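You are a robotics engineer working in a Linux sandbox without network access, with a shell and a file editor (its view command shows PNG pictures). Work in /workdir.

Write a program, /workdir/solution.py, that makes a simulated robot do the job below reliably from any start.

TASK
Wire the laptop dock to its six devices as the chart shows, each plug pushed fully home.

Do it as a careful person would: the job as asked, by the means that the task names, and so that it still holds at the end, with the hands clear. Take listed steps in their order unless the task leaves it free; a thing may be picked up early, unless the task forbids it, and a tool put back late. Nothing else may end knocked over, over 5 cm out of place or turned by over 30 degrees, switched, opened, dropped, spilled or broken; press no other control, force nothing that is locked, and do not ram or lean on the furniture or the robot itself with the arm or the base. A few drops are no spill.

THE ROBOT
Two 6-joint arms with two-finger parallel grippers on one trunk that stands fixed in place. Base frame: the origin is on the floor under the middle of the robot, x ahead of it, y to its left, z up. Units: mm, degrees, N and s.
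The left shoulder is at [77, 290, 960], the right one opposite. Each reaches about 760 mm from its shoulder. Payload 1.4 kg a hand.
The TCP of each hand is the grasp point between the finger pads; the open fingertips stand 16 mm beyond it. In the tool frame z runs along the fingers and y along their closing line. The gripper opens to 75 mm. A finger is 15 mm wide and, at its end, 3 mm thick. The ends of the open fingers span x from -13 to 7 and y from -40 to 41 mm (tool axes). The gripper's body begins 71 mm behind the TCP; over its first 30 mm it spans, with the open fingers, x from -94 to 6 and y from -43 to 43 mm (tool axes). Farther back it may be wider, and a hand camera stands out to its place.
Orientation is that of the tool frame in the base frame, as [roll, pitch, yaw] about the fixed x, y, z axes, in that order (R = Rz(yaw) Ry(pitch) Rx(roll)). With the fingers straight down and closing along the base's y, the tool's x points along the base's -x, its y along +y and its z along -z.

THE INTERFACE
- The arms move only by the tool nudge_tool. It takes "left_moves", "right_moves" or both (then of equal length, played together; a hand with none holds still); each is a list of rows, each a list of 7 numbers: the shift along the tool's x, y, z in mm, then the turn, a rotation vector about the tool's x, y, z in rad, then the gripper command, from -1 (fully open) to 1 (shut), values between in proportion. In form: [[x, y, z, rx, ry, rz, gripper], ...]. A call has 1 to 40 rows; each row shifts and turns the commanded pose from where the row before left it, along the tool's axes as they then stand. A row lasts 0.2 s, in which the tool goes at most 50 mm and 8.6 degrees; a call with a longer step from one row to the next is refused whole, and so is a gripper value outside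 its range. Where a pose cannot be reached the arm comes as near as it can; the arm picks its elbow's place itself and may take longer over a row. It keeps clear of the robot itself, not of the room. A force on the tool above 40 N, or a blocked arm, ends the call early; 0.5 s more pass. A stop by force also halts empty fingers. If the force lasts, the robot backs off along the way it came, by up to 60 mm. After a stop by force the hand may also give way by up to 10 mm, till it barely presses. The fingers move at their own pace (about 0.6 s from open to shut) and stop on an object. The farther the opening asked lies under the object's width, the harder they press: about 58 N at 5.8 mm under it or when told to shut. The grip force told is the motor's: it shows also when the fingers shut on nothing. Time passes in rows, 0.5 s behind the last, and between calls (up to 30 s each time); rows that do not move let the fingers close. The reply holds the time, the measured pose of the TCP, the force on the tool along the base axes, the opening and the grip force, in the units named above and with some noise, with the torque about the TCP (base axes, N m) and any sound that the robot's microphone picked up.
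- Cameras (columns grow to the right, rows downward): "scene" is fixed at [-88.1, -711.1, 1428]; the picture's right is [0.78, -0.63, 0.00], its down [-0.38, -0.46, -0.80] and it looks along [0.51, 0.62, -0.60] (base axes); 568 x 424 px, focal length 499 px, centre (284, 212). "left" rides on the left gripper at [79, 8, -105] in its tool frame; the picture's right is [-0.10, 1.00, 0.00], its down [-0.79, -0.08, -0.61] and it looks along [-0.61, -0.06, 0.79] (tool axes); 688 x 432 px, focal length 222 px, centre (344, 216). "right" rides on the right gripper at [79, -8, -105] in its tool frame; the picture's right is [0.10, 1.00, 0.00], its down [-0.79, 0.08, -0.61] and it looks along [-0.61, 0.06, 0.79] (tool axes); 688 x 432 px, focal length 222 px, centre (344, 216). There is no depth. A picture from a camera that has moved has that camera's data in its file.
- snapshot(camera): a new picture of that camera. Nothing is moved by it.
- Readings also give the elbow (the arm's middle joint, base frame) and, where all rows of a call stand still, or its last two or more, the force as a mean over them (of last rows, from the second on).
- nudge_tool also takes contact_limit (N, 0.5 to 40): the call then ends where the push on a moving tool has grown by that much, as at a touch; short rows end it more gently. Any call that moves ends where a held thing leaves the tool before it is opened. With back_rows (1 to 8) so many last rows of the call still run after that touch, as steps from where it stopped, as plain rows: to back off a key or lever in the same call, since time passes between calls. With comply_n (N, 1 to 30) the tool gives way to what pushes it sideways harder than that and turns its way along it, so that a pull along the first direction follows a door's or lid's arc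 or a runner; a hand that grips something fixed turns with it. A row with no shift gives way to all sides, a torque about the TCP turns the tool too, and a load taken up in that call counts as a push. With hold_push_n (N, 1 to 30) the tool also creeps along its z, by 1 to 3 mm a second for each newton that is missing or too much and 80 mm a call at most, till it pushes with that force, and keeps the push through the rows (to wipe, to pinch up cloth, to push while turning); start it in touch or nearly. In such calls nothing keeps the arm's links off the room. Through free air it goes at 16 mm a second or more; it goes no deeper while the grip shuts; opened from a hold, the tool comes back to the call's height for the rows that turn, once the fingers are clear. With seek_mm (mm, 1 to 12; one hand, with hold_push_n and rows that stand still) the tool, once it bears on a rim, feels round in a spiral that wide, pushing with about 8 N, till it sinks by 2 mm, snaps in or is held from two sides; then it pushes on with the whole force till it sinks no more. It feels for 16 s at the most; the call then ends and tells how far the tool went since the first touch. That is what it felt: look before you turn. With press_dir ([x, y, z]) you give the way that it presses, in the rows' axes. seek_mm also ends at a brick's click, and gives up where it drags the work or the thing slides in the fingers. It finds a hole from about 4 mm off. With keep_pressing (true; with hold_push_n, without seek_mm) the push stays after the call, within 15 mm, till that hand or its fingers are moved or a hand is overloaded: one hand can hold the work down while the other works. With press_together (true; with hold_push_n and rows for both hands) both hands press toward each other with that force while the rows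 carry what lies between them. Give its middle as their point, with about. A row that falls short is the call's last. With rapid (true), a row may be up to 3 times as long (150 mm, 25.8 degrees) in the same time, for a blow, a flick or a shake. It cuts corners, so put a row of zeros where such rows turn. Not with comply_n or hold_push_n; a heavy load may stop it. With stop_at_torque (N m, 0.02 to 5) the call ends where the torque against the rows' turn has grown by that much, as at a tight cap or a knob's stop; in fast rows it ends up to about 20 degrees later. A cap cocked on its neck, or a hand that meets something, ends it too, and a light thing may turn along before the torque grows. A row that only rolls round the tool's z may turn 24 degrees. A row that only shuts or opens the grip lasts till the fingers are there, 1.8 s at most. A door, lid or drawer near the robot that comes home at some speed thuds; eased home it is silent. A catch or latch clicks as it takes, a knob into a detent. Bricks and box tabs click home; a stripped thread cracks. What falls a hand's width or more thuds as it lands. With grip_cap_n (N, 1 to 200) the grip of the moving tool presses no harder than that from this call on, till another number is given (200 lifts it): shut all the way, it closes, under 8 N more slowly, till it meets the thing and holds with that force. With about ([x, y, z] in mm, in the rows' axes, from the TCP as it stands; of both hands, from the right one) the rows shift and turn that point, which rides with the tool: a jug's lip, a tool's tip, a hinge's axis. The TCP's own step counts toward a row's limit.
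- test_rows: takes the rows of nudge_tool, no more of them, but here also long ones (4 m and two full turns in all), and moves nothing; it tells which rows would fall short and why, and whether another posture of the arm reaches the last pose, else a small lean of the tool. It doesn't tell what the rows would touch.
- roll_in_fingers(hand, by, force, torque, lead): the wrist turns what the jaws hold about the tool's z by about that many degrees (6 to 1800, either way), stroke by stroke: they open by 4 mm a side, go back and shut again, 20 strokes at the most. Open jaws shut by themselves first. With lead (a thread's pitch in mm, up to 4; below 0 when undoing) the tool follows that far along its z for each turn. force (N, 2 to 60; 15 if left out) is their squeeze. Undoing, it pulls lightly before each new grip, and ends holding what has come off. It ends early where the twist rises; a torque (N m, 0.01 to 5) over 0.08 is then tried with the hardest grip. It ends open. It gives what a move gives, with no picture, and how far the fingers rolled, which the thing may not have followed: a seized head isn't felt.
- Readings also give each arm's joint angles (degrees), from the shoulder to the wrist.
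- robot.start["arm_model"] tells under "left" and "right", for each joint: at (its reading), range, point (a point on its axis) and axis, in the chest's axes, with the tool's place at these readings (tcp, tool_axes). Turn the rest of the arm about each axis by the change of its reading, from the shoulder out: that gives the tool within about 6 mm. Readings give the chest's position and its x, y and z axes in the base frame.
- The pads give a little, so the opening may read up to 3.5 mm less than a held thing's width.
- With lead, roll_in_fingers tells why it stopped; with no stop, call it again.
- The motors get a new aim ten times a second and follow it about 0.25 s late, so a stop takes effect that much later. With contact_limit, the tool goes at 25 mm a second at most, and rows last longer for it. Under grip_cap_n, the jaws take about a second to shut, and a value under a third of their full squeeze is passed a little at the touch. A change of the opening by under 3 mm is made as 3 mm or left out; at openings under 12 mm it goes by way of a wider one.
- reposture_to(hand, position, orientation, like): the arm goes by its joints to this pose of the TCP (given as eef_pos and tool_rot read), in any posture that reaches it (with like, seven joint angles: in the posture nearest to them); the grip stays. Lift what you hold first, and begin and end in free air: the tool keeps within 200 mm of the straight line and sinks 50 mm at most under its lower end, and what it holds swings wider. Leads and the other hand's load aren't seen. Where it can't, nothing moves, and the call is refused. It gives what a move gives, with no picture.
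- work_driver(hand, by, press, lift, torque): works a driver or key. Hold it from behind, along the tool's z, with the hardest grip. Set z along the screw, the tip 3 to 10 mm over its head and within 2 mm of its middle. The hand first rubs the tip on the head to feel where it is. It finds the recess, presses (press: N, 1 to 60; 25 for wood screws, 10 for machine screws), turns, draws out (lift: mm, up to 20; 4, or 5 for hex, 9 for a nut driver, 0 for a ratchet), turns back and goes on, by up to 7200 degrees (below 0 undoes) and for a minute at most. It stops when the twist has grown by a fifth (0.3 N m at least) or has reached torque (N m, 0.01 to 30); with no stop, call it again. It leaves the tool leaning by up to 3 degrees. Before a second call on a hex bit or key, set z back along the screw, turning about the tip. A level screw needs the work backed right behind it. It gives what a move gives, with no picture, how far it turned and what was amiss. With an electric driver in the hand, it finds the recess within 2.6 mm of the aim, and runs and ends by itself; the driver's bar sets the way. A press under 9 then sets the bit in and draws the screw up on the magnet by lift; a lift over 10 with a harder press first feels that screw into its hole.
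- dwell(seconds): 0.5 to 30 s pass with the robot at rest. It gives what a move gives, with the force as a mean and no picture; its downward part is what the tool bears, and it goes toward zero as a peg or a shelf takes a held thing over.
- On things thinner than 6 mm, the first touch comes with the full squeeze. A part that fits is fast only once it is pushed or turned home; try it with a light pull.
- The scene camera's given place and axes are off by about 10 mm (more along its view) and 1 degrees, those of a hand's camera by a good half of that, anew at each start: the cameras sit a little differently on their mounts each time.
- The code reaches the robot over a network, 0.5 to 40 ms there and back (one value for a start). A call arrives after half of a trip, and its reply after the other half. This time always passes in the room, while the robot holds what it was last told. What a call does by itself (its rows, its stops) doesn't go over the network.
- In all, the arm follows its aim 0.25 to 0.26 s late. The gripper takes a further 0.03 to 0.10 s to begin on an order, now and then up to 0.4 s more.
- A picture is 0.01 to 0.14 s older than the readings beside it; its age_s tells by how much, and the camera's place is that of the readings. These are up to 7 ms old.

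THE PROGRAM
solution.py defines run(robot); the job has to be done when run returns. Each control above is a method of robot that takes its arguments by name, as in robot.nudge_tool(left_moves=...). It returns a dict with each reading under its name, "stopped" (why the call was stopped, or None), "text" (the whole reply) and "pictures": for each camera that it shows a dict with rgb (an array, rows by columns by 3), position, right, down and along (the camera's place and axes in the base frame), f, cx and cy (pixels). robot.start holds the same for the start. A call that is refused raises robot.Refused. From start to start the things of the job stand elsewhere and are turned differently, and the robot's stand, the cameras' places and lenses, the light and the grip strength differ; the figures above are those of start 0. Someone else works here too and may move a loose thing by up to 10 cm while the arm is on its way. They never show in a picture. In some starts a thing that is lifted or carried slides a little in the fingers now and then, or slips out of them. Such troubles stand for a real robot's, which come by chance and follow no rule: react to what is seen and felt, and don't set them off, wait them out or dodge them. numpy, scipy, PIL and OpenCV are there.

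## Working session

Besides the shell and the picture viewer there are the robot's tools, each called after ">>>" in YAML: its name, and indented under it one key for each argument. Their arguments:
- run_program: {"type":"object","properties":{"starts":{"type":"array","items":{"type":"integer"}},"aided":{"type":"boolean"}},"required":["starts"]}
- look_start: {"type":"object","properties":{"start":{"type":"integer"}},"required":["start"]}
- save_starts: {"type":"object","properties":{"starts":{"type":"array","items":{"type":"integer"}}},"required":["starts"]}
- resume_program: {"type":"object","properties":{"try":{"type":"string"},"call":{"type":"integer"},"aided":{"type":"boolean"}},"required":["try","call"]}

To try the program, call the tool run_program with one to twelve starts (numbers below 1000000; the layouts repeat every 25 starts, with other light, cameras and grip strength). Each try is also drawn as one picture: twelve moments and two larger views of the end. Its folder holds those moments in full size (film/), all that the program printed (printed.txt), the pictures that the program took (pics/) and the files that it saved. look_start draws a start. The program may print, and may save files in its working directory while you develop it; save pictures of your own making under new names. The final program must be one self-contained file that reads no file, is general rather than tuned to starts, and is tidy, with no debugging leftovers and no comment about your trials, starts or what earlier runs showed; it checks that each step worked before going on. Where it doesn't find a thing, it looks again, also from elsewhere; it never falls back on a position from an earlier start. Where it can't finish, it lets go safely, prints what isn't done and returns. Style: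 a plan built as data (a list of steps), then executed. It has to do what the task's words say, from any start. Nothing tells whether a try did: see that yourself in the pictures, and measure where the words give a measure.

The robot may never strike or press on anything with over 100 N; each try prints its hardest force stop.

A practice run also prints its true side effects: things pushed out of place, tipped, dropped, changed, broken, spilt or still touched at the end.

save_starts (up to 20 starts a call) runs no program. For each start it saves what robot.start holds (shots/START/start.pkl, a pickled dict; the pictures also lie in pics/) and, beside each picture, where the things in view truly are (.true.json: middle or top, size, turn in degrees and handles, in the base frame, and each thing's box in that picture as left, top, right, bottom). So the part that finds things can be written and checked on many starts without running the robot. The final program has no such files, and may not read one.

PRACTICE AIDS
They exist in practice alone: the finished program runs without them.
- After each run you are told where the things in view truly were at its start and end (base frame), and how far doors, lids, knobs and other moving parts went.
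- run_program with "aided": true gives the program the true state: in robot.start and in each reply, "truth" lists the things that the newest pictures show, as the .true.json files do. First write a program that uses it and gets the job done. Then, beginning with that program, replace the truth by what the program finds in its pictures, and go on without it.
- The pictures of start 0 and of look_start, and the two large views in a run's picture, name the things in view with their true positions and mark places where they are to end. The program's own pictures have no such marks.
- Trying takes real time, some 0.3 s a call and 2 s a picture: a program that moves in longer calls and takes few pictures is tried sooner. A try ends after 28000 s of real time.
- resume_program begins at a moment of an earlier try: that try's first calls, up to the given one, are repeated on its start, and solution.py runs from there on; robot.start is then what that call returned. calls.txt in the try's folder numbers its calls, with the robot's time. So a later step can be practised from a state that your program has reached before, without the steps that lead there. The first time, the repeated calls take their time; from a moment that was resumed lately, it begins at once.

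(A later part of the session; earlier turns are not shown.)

```bash
cd /workdir; cat src/a_geometry.py src/c_arm.py
```

```text
"""Wires the laptop dock to its six devices.

Lengths are in mm and angles in degrees. Poses are 4 x 4 matrices in the board's frame: the origin lies on the
table under the middle of the dock's front, x points into the devices, y to the left and z up. A plug's frame has
its origin where the nose leaves the body, x along the nose and z up.
"""
from collections import namedtuple

import cv2
import numpy as np
from numpy.linalg import inv, norm
from scipy.spatial.transform import Rotation

# ---------------------------------------------------------------------------------------------- the things

Device = namedtuple("Device", "y width depth height colour")
DEVICES = {
    "power supply": Device(355.0, 68.0, 104.0, 54.0, (45, 45, 45)),
    "router": Device(272.0, 80.0, 83.0, 49.0, (225, 222, 208)),
    "backup drive": Device(184.8, 77.5, 110.0, 49.3, (52, 74, 140)),
    "dock": Device(0.0, 276.0, 114.5, 50.0, (82, 85, 88)),
    "card reader": Device(-185.0, 70.0, 70.0, 49.0, (175, 175, 172)),
    "screen": Device(-269.7, 83.0, 93.0, 49.0, (52, 54, 57)),
    "speaker": Device(-354.0, 70.0, 75.0, 56.0, (160, 45, 45)),
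}
PLANK = np.array([(0, -402, 0), (130, 402, 16.4)])
SOLIDS = np.array([[(0, d.y - d.width / 2, 0), (d.depth, d.y + d.width / 2, d.height)] for d in DEVICES.values()]
                  + [PLANK, [(54, -103, 46), (98, 103, 59)], [(48, -352, 78), (70, -188, 190)]], float)
SOCKET_Z, BEZEL_X, BEZEL_SIZE = 29.5, -0.3, (26.7, 18.7)
WOOD, TABLE, BEZEL = np.array([(75, 55, 30), (130, 130, 115), (108, 106, 98)], float)

# The wiring chart, with each lead's plug body (length, width, height), its corner radius, nose length, socket hole,
# and its tint: the logarithm of its colour over the table's.
Lead = namedtuple("Lead", "dock_y device body radius nose hole round tint")
LEADS = {
    "black": Lead(112.5, "power supply", (27.0, 10.5, 11.0), 3.75, 9.0, (6.4, 6.4), True, (-0.9, -0.9, -0.8)),
    "yellow": Lead(67.5, "router", (23.5, 13.3, 12.4), 2.5, 13.0, (13.1, 9.3), False, (0.4, 0.2, -0.9)),
    "blue": Lead(22.5, "backup drive", (24.2, 15.4, 8.8), 2.5, 9.7, (13.5, 5.9), False, (-0.75, -0.35, 0.4)),
    "white": Lead(-22.5, "card reader", (22.7, 12.3, 7.7), 2.5, 7.0, (10.0, 3.9), False, (0.55, 0.55, 0.6)),
    "red": Lead(-67.5, "screen", (26.7, 20.5, 10.6), 2.0, 9.3, (15.2, 5.8), False, (0.2, -0.85, -0.8)),
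    "green": Lead(-112.5, "speaker", (23.0, 10.1, 9.6), 3.0, 12.5, (4.3, 4.3), True, (-0.77, 0.03, -0.5)),
}
TABLE_DEPTH, TABLE_HALF_WIDTH = 228, 590
DARK = (-0.33, -0.33, -0.33)
FINGERTIP = np.array([5.0, 0, 16])  # between the fingers' corners on the camera's side, in the tool's frame


def socket_y(colour, end):
    return LEADS[colour].dock_y if end == "dock" else DEVICES[end].y


def socket_pose(colour, end):
    """The pose of a plug that is fully home."""
    return pose(at=(BEZEL_X, socket_y(colour, end), SOCKET_Z))


# ---------------------------------------------------------------------------------------------- geometry

def pose(turn=None, at=(0, 0, 0)):
    T = np.eye(4)
    T[:3, 3] = at
    if turn is not None:
        T[:3, :3] = turn
    return T


def placed(at, heading=0.0, pitch=0.0, roll=0.0):
    return pose(Rotation.from_euler("xyz", (roll, pitch, heading), degrees=True).as_matrix(), at)


def heading_of(T):
    return np.degrees(np.arctan2(T[1, 0], T[0, 0]))


def wrap(angle):
    return (angle + 180) % 360 - 180


def twist(v):
    """The pose for a shift v[:3] and a rotation vector v[3:]."""
    return pose(cv2.Rodrigues(np.radians(np.asarray(v[3:], float)))[0], v[:3])


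def untwist(T):
    return np.r_[T[:3, 3], Rotation.from_matrix(T[:3, :3]).as_rotvec(degrees=True)]


def carry(T, points):
    return np.asarray(points, float) @ T[:3, :3].T + T[:3, 3]


def carry_many(T, twists, points):
    """The points as T @ twist(v) places them, for each v of the twists."""
    turns = Rotation.from_rotvec(twists[:, 3:], degrees=True).as_matrix()
    return carry(T, points @ turns.transpose(0, 2, 1) + twists[:, None, :3])


def shifted(T, by):
    return pose(at=by) @ T


def hand(at, heading=0.0, tilt=0.0, lean=0.0):
    """The tool with its fingers down, their near corner at this point, and its camera looking along the heading."""
    return placed(at, heading, -tilt) @ placed((0, 0, 0), roll=lean) @ pose(np.diag([-1.0, 1, -1])) @ pose(at=-FINGERTIP)


def spread(*sigmas):
    return np.diag(np.square(np.array(sigmas, float)))


def section(width, height, radius=0.0):
    """The 16 corners (y, z) of a rounded rectangle."""
    a = (np.arange(4)[:, None] + (0, 0.34, 0.66, 1)).ravel() * np.pi / 2
    corners = np.repeat([(1, 1), (-1, 1), (-1, -1), (1, -1)], 4, axis=0) * (width / 2 - radius, height / 2 - radius)
    return corners + radius * np.c_[np.cos(a), np.sin(a)]


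def prism(x0, x1, corners):
    return np.vstack([np.c_[np.full(len(corners), x), corners] for x in (x0, x1)])


def grid(*axes):
    return np.stack(np.meshgrid(*axes, indexing="ij"), -1).reshape(-1, len(axes)).astype(float)


# ---------------------------------------------------------------------------------------------- edge models

class Edges(namedtuple("Edges", "points tangents tones weights")):
    """Points on edges. Seen along its tangent, an edge has more of its tone on the left than on the right."""

    @staticmethod
    def line(a, b, tone, step, weight=1.0):
        a, b = np.array(a, float), np.array(b, float)
        n = max(1, round(norm(b - a) / step))
        points = a + (b - a) * ((np.arange(n) + 0.5) / n)[:, None]
        return Edges(points, np.tile((b - a) / norm(b - a), (n, 1)), np.tile(tone, (n, 1)), np.full(n, weight))

    @staticmethod
    def join(parts):
        return Edges(*map(np.concatenate, zip(*parts)))

    def only(self, keep):
        return Edges(*(column[keep] for column in self))

    def carried(self, T):
        return self._replace(points=carry(T, self.points), tangents=self.tangents @ T[:3, :3].T)


def contrast(inner, outer):
    step = np.subtract(inner, outer)
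    return step / norm(step)


def board_edges():
    """The edges of the plank, the devices and the sockets, and the normal of the face that each belongs to."""
    fronts = [Edges.line((0, PLANK[1, 1], 0), (0, PLANK[0, 1], 0), contrast(WOOD, TABLE), 6, 0.5)]
    tops = []
    for d in DEVICES.values():
        left, right, low, top = d.y + d.width / 2, d.y - d.width / 2, PLANK[1, 2], d.height
        lit, shaded = np.array(d.colour, float), np.array(d.colour) * 0.56
        rim = contrast(lit, (100, 95, 80))
        fronts += [Edges.line((0, left - 2, low), (0, right + 2, low), contrast(shaded, WOOD), 6),
                   Edges.line((0, right + 2, top), (0, left - 2, top), contrast(shaded, lit), 6, 0.3)]
        tops += [Edges.line((d.depth - 3, left, top), (3, left, top), rim, 6, 0.4),
                 Edges.line((3, right, top), (d.depth - 3, right, top), rim, 6, 0.4),
                 Edges.line((d.depth, right + 2, top), (d.depth, left - 2, top), rim, 6, 0.3)]
    for colour, lead in LEADS.items():
        for end in ("dock", lead.device):
            centre, face = socket_pose(colour, end)[:3, 3], np.array(DEVICES[end].colour) * 0.56
            frames = [(lead.hole, lead.round, contrast((35, 35, 33), BEZEL), 2.5)]
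            if norm(BEZEL - face) > 50:
                frames.append((BEZEL_SIZE, False, contrast(BEZEL, face), 3))
            for size, is_round, tone, step in frames:
                if is_round:
                    a = np.arange(20) * np.pi / 10
                    ring = np.c_[0 * a, np.cos(a), np.sin(a)] * size[0] / 2 + centre
                    sides = zip(ring[1::2], ring[::2])
                else:
                    ring = np.array([(0, 1, 1), (0, 1, -1), (0, -1, -1), (0, -1, 1)]) * (0, *size) / 2 + centre
                    sides = [(a + (b - a) / norm(b - a), b - (b - a) / norm(b - a))
                             for a, b in zip(ring, np.roll(ring, -1, 0))]
                fronts += [Edges.line(a, b, tone, step) for a, b in sides]
    fronts, tops = Edges.join(fronts), Edges.join(tops)
    return Edges.join([fronts, tops]), np.repeat([(-1, 0, 0), (0, 0, 1)], [len(fronts[0]), len(tops[0])], axis=0)


def board_patches():
    """Points scattered over the board's faces and the table before it, with their colours."""
    rng = np.random.default_rng(0)
    faces = [(PLANK[0], (0, *PLANK[1, 1:]), 400, WOOD), ((-22, -420, 0), (-3, 420, 0), 300, TABLE)]
    for d in DEVICES.values():
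        left, right = d.y + d.width / 2, d.y - d.width / 2
        faces += [((0, right, PLANK[1, 2]), (0, left, d.height), 1.2 * d.width, np.array(d.colour) * 0.56),
                  ((0, right, d.height), (50, left, d.height), 0.6 * d.width, d.colour)]
    points = np.vstack([rng.uniform(low, high, (int(n), 3)) for low, high, n, _ in faces])
    colours = np.vstack([np.tile(colour, (int(n), 1)) for _, _, n, colour in faces]).astype(float)
    sockets = [socket_y(colour, end) for colour, lead in LEADS.items() for end in ("dock", lead.device)]
    colours[(points[:, 0] == 0) & (abs(points[:, 1:2] - sockets).min(1) < BEZEL_SIZE[0] / 2)
            & (abs(points[:, 2] - SOCKET_Z) < BEZEL_SIZE[1] / 2)] = BEZEL
    return points, colours


def finger_edges(opening):
    """The outline that the fingers show to their own camera, in the tool's frame."""
    corners = np.array([(5.2, 20.8, -42.9), (5.2, 7.46, -11.05), (5.1, 2.65, 16.36), (4.6, 0, 16.0),
                        (-8.0, -0.04, 15.26), (-37.5, 1.24, -19.0)]) + (0, opening / 2, 0)
    lines = []
    for chain in (corners, corners[::-1] * (1, -1, 1)):
        for a, b in zip(chain, chain[1:]):
            lines.append(Edges.line(a + 0.1 * (b - a), b + 0.1 * (a - b), DARK, 2))
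    return Edges.join(lines)


def behind_solids(points, eye):
    rays = (eye - points) / norm(eye - points, axis=1)[:, None] + 1e-9
    a = (SOLIDS[:, 0] + 0.7 - points[:, None]) / rays[:, None]
    b = (SOLIDS[:, 1] - 0.7 - points[:, None]) / rays[:, None]
    enter, leave = np.minimum(a, b).max(2), np.maximum(a, b).min(2)
    return ((leave > enter) & (leave > 1)).any(1)


def hand_points(opening):
    """Points on the outside of the fingers, the gripper's body and the camera, in the tool's frame."""
    z = np.arange(16, -57, -4.0)
    thick = opening / 2 + np.interp(-z, (-16, 11, 43, 56), (2.6, 7.5, 21, 27))
    far = -8 - 0.87 * (16 - z)
    fingers = np.vstack([np.c_[np.full(len(z), 5.0), thick, z], np.c_[(5 + far) / 2, (thick + opening / 2 + 3) / 2, z],
                         np.c_[far, np.full(len(z), opening / 2 + 3), z]])
    body = grid(np.linspace(-94, 20, 9), (-48, -24, 0, 24, 48), (-66, -100, -135))
    camera = carry(placed((79, 0, -105), pitch=-37.5), grid((-20, 0, 20), (-28, -10, 10, 28), (-28, -12, 4)))
    return np.vstack([fingers, fingers * (1, -1, 1), body, camera])


def clearance(tool, opening, seated=()):
    """How near the hand comes to the board, to the plugs seated in it or to the wall beside the table."""
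    boxes = [socket_pose(colour, end)[:3, 3] + np.array([(-1.7, -0.5, -0.5), (0, 0.5, 0.5)]) * LEADS[colour].body
             for colour, end in seated]
    boxes, points = np.array([*SOLIDS, *boxes]), carry(tool, hand_points(opening))[:, None]
    gaps = norm(np.maximum(np.maximum(boxes[:, 0] - points, points - boxes[:, 1]), 0), axis=2)
    return min(gaps.min(), TABLE_HALF_WIDTH + 15 - points[..., 1].max())


BOARD_EDGES, BOARD_FACES = board_edges()
PATCH_POINTS, PATCH_COLOURS = board_patches()


# ---------------------------------------------------------------------------------------------- the arms

JOINTS = [0, 1, 3, 4, 5, 6]
FRICTION = np.array([0.25, 0.8, 0.6, 0.4, 0.45, 0.3])  # how far each joint trails its aim
SHAKE = FRICTION * (1, 1, -1, 1, 1, 1)
STIFFNESS = np.array([80, 80, 80, 10, 10, 10.0])  # N m a radian
FULL_OPENING, SAFE_HEIGHT = 75.0, 110.0
SHOULDER, UPPER_ARM, FOREARM, ELBOW_KINK, WRIST_LINK = (20.0, 40.9), 264.0, 252.2, 13.8, 73.9
WRIST = np.array([-44.0, 0, -166.4, 1])  # in the tool's frame
# The spread of an arm's errors: joint zeros, place of the base, seat of the camera, sag of three joints.
ERROR_SPREAD = spread(1, 1, 1.5, 3.5, 2.5, 2.5, 15, 15, 15, 1, 1, 1, 0.4, 0.4, 0.4, 0.6, 0.4, 0.4)
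BOARD_GUESS, BOARD_SPREAD = (540, -40, 740), (60, 80, 5)  # x, y and heading of a board within the arms' reach


class Stuck(Exception):
    """A step didn't work."""


class Arm:
    """An arm and its camera. It learns how far it lies off its readings from each picture that shows the board."""

    def __init__(self, robot, side):
        self.robot, self.side, self.sign = robot, side, 1 if side == "left" else -1
        model = robot.start["arm_model"][side]
        chest = pose(np.array(robot.start["chest axes"]).T, robot.start["chest position"])
        self.rest, self.limits = np.array(model["at"])[JOINTS], np.array(model["range"])[JOINTS]
        self.pivots = carry(chest, model["point"])[JOINTS]
        self.axes = np.array(model["axis"])[JOINTS] @ chest[:3, :3].T
        self.axes /= norm(self.axes, axis=1)[:, None]
        self.rest_tool = chest @ pose(Rotation.from_matrix(np.array(model["tool_axes"]).T).as_matrix(), model["tcp"])
        self.to_board, self.errors, self.doubt = inv(pose(at=BOARD_GUESS)), np.zeros(18), ERROR_SPREAD.copy()
        self.local, self.local_q = np.zeros(6), self.rest
        self.sounds = []
        self.read(robot.start)
        self.aim, self.grip, self.bias = self.q.copy(), -1.0, np.zeros(6)
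        picture = robot.start["pictures"][side]
        axes = Rotation.from_matrix(np.array([picture[k] for k in ("right", "down", "along")]).T).as_matrix()
        self.mount = inv(self.forward(self.q)[0]) @ pose(axes, picture["position"])

    # -- kinematics

    def forward(self, q):
        """The tool in the robot's base frame and its Jacobian, per degree."""
        T, pivots, axes = pose(), np.empty((6, 3)), np.empty((6, 3))
        for i, angle in enumerate(np.radians(q - self.rest)):
            pivots[i], axes[i] = carry(T, self.pivots[i]), T[:3, :3] @ self.axes[i]
            turn = cv2.Rodrigues(self.axes[i] * angle)[0]
            T = T @ pose(turn, self.pivots[i] - turn @ self.pivots[i])
        T = T @ self.rest_tool
        return T, np.vstack([np.radians(np.cross(axes, T[:3, 3] - pivots).T), axes.T])

    def model(self, q, errors):
        """The tool in the board's frame for these readings, and its Jacobian in that frame."""
        T, J = self.forward(q)
        lever = (J[2] - np.radians(120) * np.cross(J[3:].T, T[:3, 2])[:, 2]) / np.radians(400)
        T, J = self.forward(q + errors[:6] + lever * np.r_[0, errors[15:], 0, 0])
        turn = self.to_board[:3, :3]
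        return self.to_board @ shifted(T, errors[6:9]) @ twist(errors[9:15]), np.vstack([turn @ J[:3], turn @ J[3:]])

    def placing(self, q):
        """As the model, but near the posture of the last picture with what that picture showed besides."""
        T, J = self.model(q, self.errors)
        return T @ twist(self.local * np.clip(2 - abs(q - self.local_q).max() / 10, 0, 1)), J

    @staticmethod
    def invert(place, goal, q):
        for _ in range(25):
            T, J = place(q)
            miss = np.r_[goal[:3, 3] - T[:3, 3], untwist(goal @ inv(T))[3:]]
            if abs(miss).max() < 0.02:
                return q
            step = np.linalg.solve(J.T @ J + 1e-4 * np.eye(6), J.T @ miss)
            q = q + step * min(1, 25 / abs(step).max())
        return None

    def solve(self, goal, near):
        """The readings at which the tool is at the goal; None if it is out of reach."""
        q = self.invert(self.placing, goal, near)
        if q is None or q[2] < 14 or (q < self.limits[:, 0] + 3).any() or (q > self.limits[:, 1] - 3).any():
            return None
        return q

    def posture(self, goals):
        """The rough readings for one goal or many, with the elbow up; beyond its reach the arm is straight."""
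        T = inv(self.to_board) @ goals
        wrist = (T @ WRIST)[..., :3] - self.pivots[0] - self.errors[6:9]
        bearing = np.arctan2(wrist[..., 1], wrist[..., 0])
        cos, sin = np.cos(bearing)[..., None], np.sin(bearing)[..., None]
        outward, across = cos * T[..., 0, :3] + sin * T[..., 1, :3], cos * T[..., 1, :3] - sin * T[..., 0, :3]
        pitch = np.arctan2(outward[..., 2], T[..., 2, 2]) % (2 * np.pi)
        out = norm(wrist[..., :2], axis=-1) - SHOULDER[0] - WRIST_LINK * np.sin(pitch)
        up = wrist[..., 2] - SHOULDER[1] - WRIST_LINK * np.cos(pitch)
        elbow = np.arccos(np.clip((out ** 2 + up ** 2 - UPPER_ARM ** 2 - FOREARM ** 2) / (2 * UPPER_ARM * FOREARM), -1, 1))
        shoulder = np.arctan2(out, up) - np.arctan2(FOREARM * np.sin(elbow), UPPER_ARM + FOREARM * np.cos(elbow))
        angles = [-self.sign * bearing, shoulder, elbow, pitch - shoulder - elbow, self.sign * np.arcsin(across[..., 2]),
                  self.sign * np.arctan2(-across[..., 0], across[..., 1])]
        return np.degrees(np.stack(angles, -1)) + (0, 0, ELBOW_KINK, -ELBOW_KINK, 90, 0) - self.errors[:6]

    def reaches(self, goals, elbow=25):
        """Whether the tool gets to each goal with the elbow bent this much, and clear of the trunk and the other arm."""
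        q, T = self.posture(goals), inv(self.to_board) @ goals
        camera, wrist = T @ self.mount[:, 3], T @ WRIST
        return (((q > self.limits[:, 0] + 5) & (q < self.limits[:, 1] - 5)).all(-1) & (q[..., 2] > elbow)
                & (camera[..., 0] > 170) & (self.sign * wrist[..., 1] > -200))

    @property
    def tool(self):
        return self.placing(self.q)[0]

    def read(self, reply):
        rough = np.array(reply[self.side + "_joint angles"])[JOINTS]
        turn = Rotation.from_euler("xyz", reply[self.side + "_tool_rot"], degrees=True).as_matrix()
        T, J = self.forward(rough)
        miss = np.r_[reply[self.side + "_eef_pos"] - T[:3, 3], untwist(pose(turn) @ inv(T))[3:]]
        weighted = J.T / np.array([0.1, 0.1, 0.1, 0.05, 0.05, 0.05]) ** 2
        self.q = rough + np.linalg.solve(weighted @ J + np.eye(6) / 0.06 ** 2, weighted @ miss)
        self.opening = reply[self.side + "_gripper_width"]
        self.force = self.to_board[:3, :3] @ reply[self.side + "_ft_force"]
        self.sounds += [line for line in reply["text"].splitlines() if line.startswith("heard")]
        self.reply = reply

    def heard(self, sound):
        """Whether this sound came since it was last asked for."""
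        before, self.sounds = self.sounds, [line for line in self.sounds if sound not in line]
        return before != self.sounds

    # -- motion

    def set_opening(self, opening):
        self.grip = float(np.clip(1 - 2 * opening / FULL_OPENING, -1, 1))

    def play(self, aims, rapid=False):
        """Runs through joint aims, one a row. Returns why it stopped early, or None."""
        steps = []
        for before, aim in zip([self.aim] + aims, aims):
            step = untwist(inv(self.forward(before)[0]) @ self.forward(aim)[0])
            parts = int(max(norm(step[:3]) / 47, norm(step[3:]) / 8.2) / (3 if rapid else 1)) + 1
            steps += list(np.linspace(before, aim, parts + 1)[1:])
        for first in range(0, len(steps), 40):
            rows, last = [], self.forward(self.aim)[0]
            for aim in steps[first:first + 40]:
                T = self.forward(aim)[0]
                step = untwist(inv(last) @ T)
                rows.append([*map(float, step[:3]), *map(float, np.radians(step[3:])), self.grip])
                last = T
            try:
                self.read(self.robot.nudge_tool(**{self.side + "_moves": rows}, rapid=rapid))
            except self.robot.Refused as refusal:
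                raise Stuck(str(refusal))
            self.aim, stopped = aim, self.reply["stopped"]
            if stopped:
                self.read(self.robot.dwell(seconds=0.8))
                self.aim = self.q.copy()
                return stopped
        return None

    def route(self, goals, speed):
        """Joint readings along straight lines through the goals; None if a point is out of reach."""
        route, q, here = [], self.q, self.tool
        for goal in goals:
            headings = np.array([heading_of(T @ hand((0, 0, 0))) for T in (here, goal)])
            start, end = (placed((0, 0, 0), -h) @ pose(T[:3, :3]) for h, T in zip(headings, (here, goal)))
            shift, swing, nod = goal[:3, 3] - here[:3, 3], headings[1] - headings[0], untwist(inv(start) @ end)
            count = int(max(norm(shift) / speed, np.hypot(swing, norm(nod)) / 7)) + 1
            for part in np.arange(1, count + 1) / count:
                q = self.solve(placed(here[:3, 3] + part * shift, headings[0] + part * swing) @ start @ twist(part * nod), q)
                if q is None:
                    return None
                route.append(q)
            here = goal
        return route

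    def move(self, *goals, speed=30, shake=False, settle=False):
        """Moves through the goals. A slight shake, on the way or dying away at the end, frees the joints of friction."""
        route = self.route(goals, speed)
        if route is None:
            raise Stuck("it is out of the %s arm's reach" % self.side)
        ahead = FRICTION * np.clip(np.diff([self.q] + route, axis=0) / 0.3, -1, 1)
        offsets = [0.3 * a + SHAKE * (-1) ** i for i, a in enumerate(ahead)] if shake else list(0.7 * ahead)
        if settle:
            offsets[-1:] = [SHAKE * size * (-1) ** i for i, size in enumerate(np.linspace(1.9, 0.7, 7))]
        if shake or settle:
            offsets.append(0)
        route += route[-1:] * (len(offsets) - len(route))
        stopped = self.play([q + self.bias + offset for q, offset in zip(route, offsets)])
        if stopped:
            raise Stuck(stopped)
        if settle:
            miss = np.clip(route[-1] - self.q, -1.5, 1.5)
            self.bias += miss - 0.6 * np.clip(miss, -0.5, 0.5)

    def hover(self, goal, speed=15, within=2.5):
        """Comes to rest this near the goal, in free air."""
        for _ in range(4):
            self.move(goal, speed=speed, settle=True)
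            if norm(self.tool[:3, 3] - goal[:3, 3]) < within:
                break

    def travel(self, goal, opening=None):
        """Goes to the goal at a safe height, joint by joint where no straight way leads there."""
        if self.tool[2, 3] < 60:
            self.move(shifted(self.tool, (0, 0, 70 - self.tool[2, 3])), speed=20)
        if opening is not None:
            self.set_opening(opening)
        over = [shifted(T, (min(0, -90 - T[0, 3]) if T[2, 3] < 90 else 0, 0, max(0, SAFE_HEIGHT - T[2, 3])))
                for T in (self.tool, goal)]
        if self.route([*over, goal], 42):
            return self.move(*over, goal, speed=42)
        above = shifted(goal, (0, 0, max(0, 70 - goal[2, 3])))
        q = self.solve(above, self.posture(above))
        if q is None or self.play([(q + self.q) / 2 + (0, -8, 0, 0, 0, 0), q + self.bias]):
            raise Stuck("the %s arm finds no way there" % self.side)
        self.move(goal)

    def bend(self, q, force, at):
        """How far the aims must lie beyond these readings to exert a force at a point (both in the board's frame)."""
        T, J = self.placing(q)
        moment = np.cross(at - T[:3, 3], force)
        return np.degrees((np.degrees(J[:3]).T @ force + J[3:].T @ moment) / 1000 / STIFFNESS)

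    def open_to(self, opening):
        self.set_opening(opening)
        self.play([self.aim])

    # -- sight

    def snapshot(self):
        view = View(self.robot.snapshot(camera=self.side)["pictures"][self.side], self.mount, self.opening)
        view.camera = self.tool @ self.mount
        return view

    def calibrate(self, view):
        """Finds how the camera sits on the hand from the outline of the open fingers."""
        to_camera, edges = inv(self.mount), finger_edges(view.opening)
        cov = spread(6, 4, 6, 0.4, 0.4, 0.4)
        start, _ = view.search_outline(to_camera, edges, cov, tries=600, rounds=12)
        fit = view.fit(to_camera, edges, cov, start, (4, 3, 2, 1.5))
        if fit.share < 0.6:
            return False
        self.mount = inv(to_camera @ twist(fit.twist))
        return True

    def locate(self, view, least=0.62):
        """Finds the camera's pose from the board in its picture, and learns the arm's errors from that."""
        camera = self.model(self.q, self.errors)[0] @ self.mount
        slopes = np.array([untwist(inv(self.model(self.q, self.errors + 0.01 * unit)[0] @ self.mount) @ camera)
                           for unit in np.eye(18)]).T / 0.01
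        cov = slopes @ self.doubt @ slopes.T + spread(0.8, 0.8, 0.8, 0.25, 0.25, 0.25)
        to_camera, lost = inv(camera), np.trace(cov[:3, :3]) > 30 ** 2
        fit = view.fit_board(to_camera, cov, untwist(inv(view.camera) @ camera), (4, 3, 2, 1.5))
        for seed in range(6 if lost else 2):
            if fit.share > 0.8 or not (lost or fit.count):
                break
            start, _ = view.search_board(to_camera, 2 * cov + spread(2, 2, 2, 0.6, 0.6, 0.6), 3 if lost else 1.5,
                                         tries=600 if lost else 200, rounds=22 if lost else 10, seed=seed)
            fit = max(fit, view.fit_board(to_camera, cov, start, (6, 4, 3, 2, 1.5)), key=lambda f: f.count * f.share)
        view.fit_of_board = fit
        if fit.share < least or fit.count < 25:
            return False
        view.camera, view.located = camera @ inv(twist(fit.twist)), True
        gain = self.doubt @ slopes.T @ inv(cov)
        self.errors = self.errors + gain @ fit.twist
        self.doubt = self.doubt - gain @ (cov - fit.cov) @ gain.T + 2e-4 * ERROR_SPREAD
        self.local = untwist(inv(self.model(self.q, self.errors)[0]) @ view.camera @ inv(self.mount))
        self.local_q = self.q
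        return True

    def look(self):
        view = self.snapshot()
        self.locate(view)
        return view

    def forget(self):
        self.errors, self.doubt, self.local = np.zeros(18), ERROR_SPREAD.copy(), np.zeros(6)

    def find_board(self, view):
        """Finds the board anywhere before the robot and makes it the arm's frame."""
        self.forget()
        self.doubt[[6, 7, 0], [6, 7, 0]] += np.square(BOARD_SPREAD)
        if not self.locate(view, least=0.8):
            return False
        seen, read = view.camera @ inv(self.mount), self.forward(self.q)[0]
        self.to_board = placed((0, 0, -BOARD_GUESS[2]), wrap(heading_of(seen) - heading_of(read)))
        self.to_board[:2, 3] = (seen[:3, 3] - carry(self.to_board, read[:3, 3]))[:2]
        self.forget()
        self.doubt[[6, 7, 0], [6, 7, 0]] *= 3
        return self.locate(view, least=0.8)
```

```bash
cd /workdir; cat src/d_job.py
```

```text
# ---------------------------------------------------------------------------------------------- the job

Step = namedtuple("Step", "colour end")
Way = namedtuple("Way", "arm grip")  # grip: the tool in the plug's frame
ROUNDS = 4
SURVEYS = (((-120, 130), (-120, 390)), ((-60, 40), (-120, 230), (-60, 330), (-120, 470)))  # to each side
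PUSH, PUSHES = np.array([1, 0, -0.05]), (22, 29, 33, 36, 36)  # the way of a push, and its forces in N
SPOTS = grid(np.arange(-4, 4.1, 0.25), np.arange(-5, 5.1, 0.25))  # where a hole may be, from where it seems to be
CABLE = 320  # how far a loose plug lies from the socket of its other end, at most


def ends_of(colour):
    """A lead's two sockets, the left one first."""
    return sorted(("dock", LEADS[colour].device), key=lambda end: -socket_y(colour, end))


def middle_of(plug, colour):
    return carry(plug, (-LEADS[colour].body[0] / 2, 0, 0))


def flat(plug, colour):
    return placed((*plug[:2, 3], LEADS[colour].body[2] / 2), heading_of(plug))


def log(*a):
    pass


class Job:
    def __init__(self, robot):
        self.robot, self.arms = robot, [Arm(robot, side) for side in ("left", "right")]
        self.home, self.ajar, self.loose = set(), set(), {}  # the plugs, by colour and socket
        self.table, self.surveys, self.load, self.troubles = None, 0, None, {}

    # -- getting to know the scene

    def get_bearings(self, arm):
        if not arm.calibrate(View(self.robot.start["pictures"][arm.side], arm.mount, arm.opening)):
            arm.move(shifted(arm.tool, (0, 40 * arm.sign, 0)) @ placed((0, 0, 0), pitch=-20))
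            if not arm.calibrate(arm.snapshot()):
                raise Stuck("the %s camera doesn't show the fingers" % arm.side)
        arm.set_opening(0)
        for x, y, z, tilt in ((380, 140, 890, 30), (390, 200, 920, 20), (360, 140, 950, 25), (400, 260, 880, 35)):
            arm.move(arm.to_board @ hand((x, y * arm.sign, z), 0, tilt), speed=42)
            if arm.find_board(arm.snapshot()):
                break
        else:
            raise Stuck("the board with the dock wasn't found")
        y = carry(arm.to_board, (400, 260 * arm.sign, 0))[1]
        for heading in (45 * arm.sign, -45 * arm.sign):
            arm.move(hand((-100, y, 85), heading, 25), speed=42)
            arm.look()
        self.park(arm)

    def park(self, arm):
        x, y, _ = carry(arm.to_board, (290, 400 * arm.sign, 0))
        goal = hand((x, min(y, 480), 220), 0, 20)
        if norm(arm.tool[:3, 3] - goal[:3, 3]) > 30:
            arm.travel(goal)

    def take_turn(self, arm):
        for other in self.arms:
            if other is not arm:
                self.park(other)

    def look(self, arm):
        """A picture in which the plugs in the sockets don't count."""
        view = arm.snapshot()
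        for colour, end in self.home | self.ajar:
            length, width, height = LEADS[colour].body
            view.hide(inv(view.camera) @ socket_pose(colour, end), prism(-length - 12, 0, section(width + 3, height + 3)))
        arm.locate(view)
        return view

    def look_down(self, arm, x, y):
        """A list with a picture of the table about here, or empty if the arm doesn't get there."""
        poses = (hand((np.clip(x - back, -150, -70), y + more * arm.sign, z), 0, tilt)
                 for more in (0, 50, -50, 100, -100)
                 for back, tilt, z in ((30, 5, 130), (65, 5, 130), (65, 15, 145), (100, 25, 170)))
        goal = next((T for T in poses if arm.reaches(T)), None)
        if goal is None:
            return []
        self.take_turn(arm)
        arm.travel(goal, opening=0)
        return [self.look(arm)]

    def survey(self):
        """Maps the whole table, each time from other places, and pairs the loose plugs with their sockets."""
        places, self.surveys = SURVEYS[self.surveys % len(SURVEYS)], self.surveys + 1
        arms = sorted(self.arms, key=lambda arm: arm.tool[2, 3])
        self.table = TableMap([view for arm in arms for x, y in places for view in self.look_down(arm, x, y * arm.sign)])
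        self.loose = {}
        for colour in LEADS:
            ends = [end for end in ends_of(colour) if (colour, end) not in self.home | self.ajar]
            plugs = [plug for score, plug in self.table.plugs(colour)[:len(ends)] if score > 0.65]
            if len(plugs) == 1:
                ends.sort(key=lambda end: abs(socket_y(colour, end) - plugs[0][1, 3]))
            self.loose.update(zip([(colour, end) for end in ends], sorted(plugs, key=lambda plug: -plug[1, 3])))

    def arms_for(self, y):
        return sorted(self.arms, key=lambda arm: -arm.sign * carry(inv(arm.to_board), (0, y, 0))[1])

    def find(self, colour, end):
        """Looks for a loose plug where it should lie, and else all over the table."""
        if (colour, end) in self.loose:
            x, y, _ = self.loose[colour, end][:3, 3]
            for other in ends_of(colour):
                if (colour, other) in self.home:
                    y = socket_y(colour, other) + np.clip(y - socket_y(colour, other), -CABLE, CABLE)
            views = self.look_down(self.arms_for(y)[0], x, y)
            if views:
                self.table = TableMap(views)
                for score, plug in self.table.plugs(colour):
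                    off = norm(plug[:2, 3] - (x, y))
                    if off < 140 and score > (0.65 if off < 30 else 0.92):
                        self.loose[colour, end] = plug
                        return plug
        self.survey()
        if (colour, end) not in self.loose:
            raise Stuck("a %s plug isn't in sight" % colour)
        return self.loose[colour, end]

    # -- choosing a hold

    def can_take(self, way, plug, colour):
        tool = plug @ way.grip
        return (way.arm.reaches(tool) and way.arm.reaches(shifted(tool, (0, 0, 55)))
                and clearance(tool, LEADS[colour].body[1] + 8, self.home) > 2.5)

    def ways_in(self, colour, end):
        """The holds in which an arm can push the plug home, the best first."""
        length, _, height = LEADS[colour].body
        socket, ways = socket_pose(colour, end), []
        for askew in (0, 6, -6, 12, -12):
            for tilt, back in ((30, -2), (21, 2)):
                grip = hand((-length - back, 0, -height / 2), 0, tilt)
                turned = placed((4 - length, 0, 0), askew) @ pose(at=(length - 4, 0, 0)) @ grip
                ways += [Way(arm, turned) for arm in self.arms_for(socket[1, 3]) if arm.reaches(socket @ grip, elbow=32)]
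        return ways

    def detour(self, plug, colour, end):
        """A hold on the plug and a free place to lay it, from where it is better taken to its socket."""
        length, width, height = LEADS[colour].body
        trials = grid(np.arange(-190, -55, 10), plug[1, 3] + np.arange(-240, 241, 12), np.arange(-120, 121, 15))
        places = np.array([placed((x, y, height / 2), heading) for x, y, heading in trials])
        footprint = grid(np.arange(-length - 16, 14, 3), np.arange(-width / 2 - 9, width / 2 + 10, 3), [0], [1])
        tail = (-length - 40, 0, 0, 1)
        tails = places @ tail
        costs = (3000 * self.table.at(self.table.others(colour), footprint @ places.transpose(0, 2, 1)).mean(1)
                 + abs(wrap(trials[:, 2] - heading_of(plug))) + 0.5 * norm(tails - plug @ tail, axis=1)
                 + 20 * np.maximum(0, -195 - tails[:, 0]) + 20 * np.maximum(0, tails[:, 0] + 50))
        for other in ends_of(colour):
            if (colour, other) in self.home:
                costs += 20 * np.maximum(0, norm(tails - (-60, socket_y(colour, other), 0, 1), axis=1) - 220)
        good = np.any([np.all([way.arm.reaches(places @ placed((0, 0, 0), more) @ way.grip, elbow=40) for more in (-18, 18)], 0)
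                       for way in self.ways_in(colour, end)[:2]], 0)
        costs += np.where(good, 0, 1000 + 5 * abs(trials[:, 2]) + 2 * abs(trials[:, 1] - socket_y(colour, end)))
        grips = [hand((-length / 2 - 6.5 * np.cos(np.radians(h)), 0, -height / 2), h, 5) for h in (0, 180)]
        grips.append(hand((2 - length, 0, -height / 2), 0, 30))
        options = []
        for way in (Way(arm, grip) for grip in grips for arm in self.arms):
            if self.can_take(way, plug, colour):
                tools = places @ way.grip
                rated = np.where(way.arm.reaches(tools, elbow=32) & way.arm.reaches(shifted(tools, (0, 0, 55))), costs, 1e6)
                options.append((rated.min(), way, places[rated.argmin()]))
        cost, way, place = min(options, key=lambda option: option[0], default=(1e6, None, None))
        return (way, place) if cost < 1e6 else None

    # -- handling a plug

    def sight(self, arm, plug, colour, leeway):
        """The plug's pose from a close look; it is expected within the leeway."""
        view = self.look(arm)
        fit = view.fit_plug(inv(view.camera) @ plug, colour, spread(leeway, leeway, 1, 1, 2, 1.3 * leeway))
        log("sight", arm, view, colour, plug @ twist(fit.twist), fit)
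        if fit.share < 0.35:
            raise Stuck("the %s plug isn't where it was" % colour)
        return plug @ twist(fit.twist)

    def take(self, way, plug, colour):
        """Grips the plug and returns its pose in the tool's frame."""
        arm, (_, width, height) = way.arm, LEADS[colour].body
        askew = abs(np.sin(np.radians(heading_of(way.grip @ hand((0, 0, 0))))))
        self.take_turn(arm)
        arm.travel(shifted(plug @ way.grip, (0, 0, 50)), opening=width + 20)
        plug = self.sight(arm, plug, colour, 5)
        for room in (13, 7, 7, 5.5):
            opening = width + room + 14 * askew
            while opening > width + room and clearance(flat(plug, colour) @ way.grip, opening, self.home) < 2.5:
                opening -= 1
            arm.set_opening(opening)
            arm.hover(shifted(flat(plug, colour) @ way.grip, (0, 0, height + 7)), within=room / 4)
            plug = self.sight(arm, plug, colour, 2)
            tool = flat(plug, colour) @ way.grip
            arm.move(shifted(tool, (0, 0, height + 3)), shifted(tool, (0, 0, -6)), speed=4, shake=True)
            miss = (inv(flat(plug, colour)) @ arm.tool)[:3, 3] - way.grip[:3, 3]
            log("down", miss, arm.force)
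            if miss[2] < 3.3:
                plug = self.sight(arm, plug, colour, 1.5)
                arm.open_to(0)
                log("shut", arm.opening - width)
                if -3 < arm.opening - width < 0.8:
                    held = self.squared(inv(arm.tool) @ flat(plug, colour), colour)
                    self.load = arm, held, colour, flat(plug, colour)
                    return held
            if miss[2] < 6.5:
                arm.open_to(width + 26)
            arm.move(shifted(arm.tool, (0, 0, 22)), speed=8)
        raise Stuck("the fingers didn't close on the %s plug alone" % colour)

    @staticmethod
    def squared(held, colour):
        """The pose that the flat pads give a plug as they close."""
        side = np.array([0, np.sign(held[1, 1]), 0])
        nose = held[:3, 0] * (1, 0, 1) / norm(held[::2, 0])
        turn = np.c_[nose, side, np.cross(nose, side)]
        return pose(turn, middle_of(held, colour) * (1, 0, 1) + nose * LEADS[colour].body[0] / 2)

    def check_hold(self, arm, colour):
        if arm.opening < LEADS[colour].body[1] - 3.5:
            raise Stuck("the %s plug slipped out of the fingers" % colour)

    def let_go(self, arm, colour):
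        self.load = None
        arm.open_to(LEADS[colour].body[1] + 8)
        arm.move(shifted(arm.tool, (0, 0, 45)) @ pose(at=(0, 0, -10)), speed=15)

    def lay_down(self, arm, held, colour, place):
        tool = place @ inv(held)
        arm.move(shifted(arm.tool, (0, 0, max(0, tool[2, 3] + 22 - arm.tool[2, 3]))), shifted(tool, (0, 0, 22)), speed=15)
        arm.move(shifted(tool, (0, 0, -1)), speed=6)
        self.let_go(arm, colour)

    def rake_out(self, plug, colour):
        """Draws a plug away from the board by the cable behind it."""
        x, y, _ = carry(plug, (-LEADS[colour].body[0] - 28, 0, 0))
        for arm in sorted(self.arms, key=lambda arm: -arm.sign * y):
            for heading in (90, -90, 80, -80):
                start = hand((min(-4, x + 35), y - 6 * np.sign(heading), 0), heading, 0, -18 * np.sign(heading))
                if all(arm.reaches(shifted(start, by)) for by in ((0, 0, 0), (0, 0, 60), (-80, 0, 0))):
                    self.take_turn(arm)
                    arm.travel(shifted(start, (-25, 0, 55)), opening=0)
                    self.look(arm)
                    arm.move(shifted(start, (-4, 0, 14)), speed=12, settle=True)
                    self.look(arm)
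                    arm.move(shifted(start, (2, 0, 10)), shifted(start, (2, 0, -4)), speed=3, shake=True)
                    log("rake", arm.tool[:3, 3] - start[:3, 3], arm.force)
                    arm.move(shifted(start, (-70, 0, -3)), speed=6)
                    arm.move(shifted(start, (-62, 0, 45)), speed=15)
                    return
        raise Stuck("no arm gets at the %s plug" % colour)

    # -- plugging in

    def seen_in_hand(self, arm, held, colour):
        """The plug's pose in the fingers, corrected by its outline in a new picture."""
        self.check_hold(arm, colour)
        view, seen = self.look(arm), inv(arm.mount) @ held
        for cov in (spread(1.5, 0.8, 2.5, 1, 2, 1), spread(3, 1.5, 5, 1, 6, 1)):
            fit = view.fit_plug(seen, colour, cov, rear=colour == "black")
            log("hand", arm, view, colour, arm.tool @ held @ twist(fit.twist), fit)
            if fit.share > 0.4:
                return held @ twist(fit.twist)
        return held

    @staticmethod
    def lean(arm, held, ahead, forces, shake=False):
        """Pushes the plug straight on with these forces, one a row, expecting it to yield so far."""
        at = (arm.tool @ held)[:3, 3]
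        q = arm.solve(pose(at=at + (ahead, 0, 0)) @ inv(held), arm.q)
        if q is None:
            raise Stuck("the socket is out of the %s arm's reach" % arm.side)
        bend = arm.bend(q, PUSH, at)
        aims = [q + arm.bias + force * bend + shake * (-1) ** i * SHAKE for i, force in enumerate(forces)]
        arm.play(aims, rapid=max(forces) > 15)
        log("lean", max(forces), untwist(arm.tool @ held), arm.force)
        return (arm.tool @ held)[0, 3] - at[0]

    def offer(self, arm, held, colour, socket, spot, steer):
        """Sets the nose lightly against the socket and steers it to a spot there. Returns where its tip then is."""
        nose, shallowest = LEADS[colour].nose, np.inf
        for _ in range(6):
            arm.move(shifted(socket, steer + (-nose, *spot)) @ inv(held), speed=1.5, shake=True)
            tip = carry(arm.tool @ held, (nose, 0, 0)) - socket[:3, 3]
            log("offer", spot, tip, steer)
            if norm((tip[1:] - spot) / (0.7, 0.9)) < 1 or tip[0] > shallowest + 1.5:
                break
            shallowest = min(shallowest, tip[0])
            steer[:] = tip[0] + 4, *(steer[1:] - np.clip(tip[1:] - spot, -2.5, 2.5))
        return tip

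    def enter(self, arm, held, colour, socket):
        """Tries the likeliest spots till the nose sticks in the hole. Returns the plug's pose in the fingers."""
        chances, steer = np.exp(-norm(SPOTS / (1.0, 1.5), axis=1) ** 2 / 2), np.array([6.0, 0, 0])
        for count in range(8):
            tip = self.offer(arm, held, colour, socket, SPOTS[chances.argmax()], steer)
            self.check_hold(arm, colour)
            sunk = self.lean(arm, held, 3, (4, 8, 11, 13, 13, 13, 9, 5, 2))
            if sunk > 4 or self.lean(arm, held, 0, (0, -1, -1.3, -1.3, -1.3, -1.3), shake=True) > -2:
                return held
            if count == 0:
                ray = held[:3, 3] - arm.mount[:3, 3]
                held, steer[0] = shifted(held, -tip[0] * ray / (ray @ held[:3, 0])), 4
            before, held = held, self.seen_in_hand(arm, held, colour)
            log("missed", tip, (inv(before) @ held)[:3, 3])
            chances *= 1 - (0.85 if count else 0.4) * np.exp(-norm(SPOTS - tip[1:], axis=1) ** 2 / 1.5)
        raise Stuck("the %s plug doesn't find its hole" % colour)

    def push_home(self, arm, held, colour, end):
        """Pushes a little harder each time till the plug snaps home, lets go and looks."""
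        snapped = arm.heard("snap")
        for force in PUSHES:
            if snapped:
                break
            self.lean(arm, held, 2, (5, 10, 14, force, force, 14, 9, 4, 1))
            snapped = arm.heard("snap")
        self.lean(arm, held, 0, (0.5,))
        self.let_go(arm, colour)
        gap = self.gap(arm, colour, end)
        if gap is not None and gap < (3 if snapped else 0.5) or snapped and gap is None:
            return self.home.add((colour, end))
        if gap is not None:
            self.ajar.add((colour, end))
        raise Stuck("the %s plug didn't snap into the %s" % (colour, end))

    def gap(self, arm, colour, end):
        """How far a plug stands out of its socket; None if none is seen in it."""
        view, socket = self.look(arm), socket_pose(colour, end)
        fit = view.fit_plug(inv(view.camera) @ socket, colour, spread(4, 0.5, 0.4, 1, 1, 1))
        log("gap", arm, view, colour, socket @ twist(fit.twist), fit)
        return -fit.twist[0] if fit.share > 0.45 else None

    def plug_in(self, way, plug, colour, end):
        arm, socket = way.arm, socket_pose(colour, end)
        held = self.take(way, plug, colour)
        raised = shifted(arm.tool @ held, (0, 0, 50)) @ pose(at=(-10, 0, 0))
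        path = (raised, shifted(raised, (min(0, -60 - raised[0, 3]), 0, 0)), shifted(socket, (-65, 0, 25)))
        arm.move(*(T @ inv(held) for T in path), speed=22)
        self.check_hold(arm, colour)
        arm.move(shifted(socket, (-LEADS[colour].nose - 7, 0, 0)) @ inv(held), speed=12, settle=True)
        arm.heard("snap")
        self.push_home(arm, self.enter(arm, self.seen_in_hand(arm, held, colour), colour, socket), colour, end)

    def over_socket(self, colour, end):
        """Brings the open hand over a socket and returns the hold for its plug."""
        way = self.ways_in(colour, end)[0]
        self.take_turn(way.arm)
        way.arm.travel(shifted(socket_pose(colour, end) @ way.grip, (-5, 0, 45)), opening=LEADS[colour].body[1] + 10)
        return way

    def push_again(self, colour, end):
        """Takes a plug that sits part way in its socket and pushes it home."""
        self.ajar.discard((colour, end))
        arm, grip = self.over_socket(colour, end)
        gap = self.gap(arm, colour, end)
        if gap is None:
            raise Stuck("the %s plug has left the %s" % (colour, end))
        plug = shifted(socket_pose(colour, end), (-gap, 0, 0))
        arm.hover(shifted(plug @ grip, (0, 0, 16)))
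        self.look(arm)
        arm.move(plug @ grip, speed=4, shake=True)
        arm.open_to(0)
        self.check_hold(arm, colour)
        self.push_home(arm, inv(arm.tool) @ plug, colour, end)

    def inspect(self):
        """Looks at every plug that counts as home."""
        for colour, end in sorted(self.home, key=lambda step: socket_y(*step)):
            arm = self.over_socket(colour, end).arm
            self.home.remove((colour, end))
            gap = self.gap(arm, colour, end)
            if gap is not None:
                (self.home if gap < 1.5 else self.ajar).add((colour, end))

    def connect(self, colour, end):
        """Brings a plug home, after freeing or turning it if need be."""
        if (colour, end) in self.ajar:
            return self.push_again(colour, end)
        for _ in range(4):
            plug = self.find(colour, end)
            way = next((way for way in self.ways_in(colour, end) if self.can_take(way, plug, colour)), None)
            log("connect", colour, end, plug, way)
            if way:
                return self.plug_in(way, plug, colour, end)
            detour = self.detour(plug, colour, end)
            if detour:
                way, place = detour
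                log("aside", way, place)
                self.lay_down(way.arm, self.take(way, plug, colour), colour, place)
                self.loose[colour, end] = place
            else:
                self.rake_out(plug, colour)
                self.loose[colour, end] = shifted(plug, (-35, 0, 0))
        raise Stuck("no good hold on the %s plug was found" % colour)

    def recover(self):
        """Puts back what a hand still holds, and lifts the hands off the table."""
        if self.load:
            arm, held, colour, place = self.load
            try:
                self.check_hold(arm, colour)
                x, _, z = (arm.tool @ held)[:3, 3]
                arm.move(shifted(arm.tool, (min(0, -30 - x), 0, 0)), shifted(arm.tool, (min(0, -70 - x), 0, 55 - z)), speed=10)
                self.lay_down(arm, held, colour, place)
            except Stuck:
                self.let_go(arm, colour)

    def plan(self):
        """The plugs in the middle of the table first, from the board outward; then the outer ones."""
        inner, outer = [(-1, Step(*step)) for step in self.ajar], []
        for colour in LEADS:
            ends = [end for end in ends_of(colour) if (colour, end) in self.loose]
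            ends.sort(key=lambda end: abs(self.loose[colour, end][1, 3]))
            if (colour, "dock") in self.loose and ends[0] != "dock":
                inner += [(1000 + i + 2 * (colour == "red"), Step(colour, end)) for i, end in enumerate(ends)]
            else:
                inner += [(-self.loose[colour, end][0, 3], Step(colour, end)) for end in ends if end == "dock"]
                outer += [(abs(socket_y(colour, end)), Step(colour, end)) for end in ends if end != "dock"]
        return [step for part in (inner, outer) for _, step in sorted(part)]

    def execute(self, plan):
        for step in plan:
            for _ in range(2):
                try:
                    self.connect(*step)
                    break
                except Stuck as trouble:
                    log("stuck", trouble)
                    self.troubles[step] = trouble
                    self.recover()
            if any([arm.heard("pop") for arm in self.arms]):
                return self.inspect()

    def missing(self):
        return [Step(colour, end) for colour in LEADS for end in ends_of(colour) if (colour, end) not in self.home]


def run(robot):
    job = Job(robot)
    try:
        for arm in job.arms:
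            job.get_bearings(arm)
        for _ in range(ROUNDS):
            job.survey()
            plan = job.plan()
            log("plan", plan)
            job.execute(plan)
            if not job.missing():
                break
        for arm in job.arms:
            job.park(arm)
    except Stuck as trouble:
        print("Stopped: %s." % trouble)
    for step in job.missing():
        print("Not done: the %s lead isn't home in the %s (%s)." % (*step, job.troubles.get(step, "its plug wasn't reached")))
```

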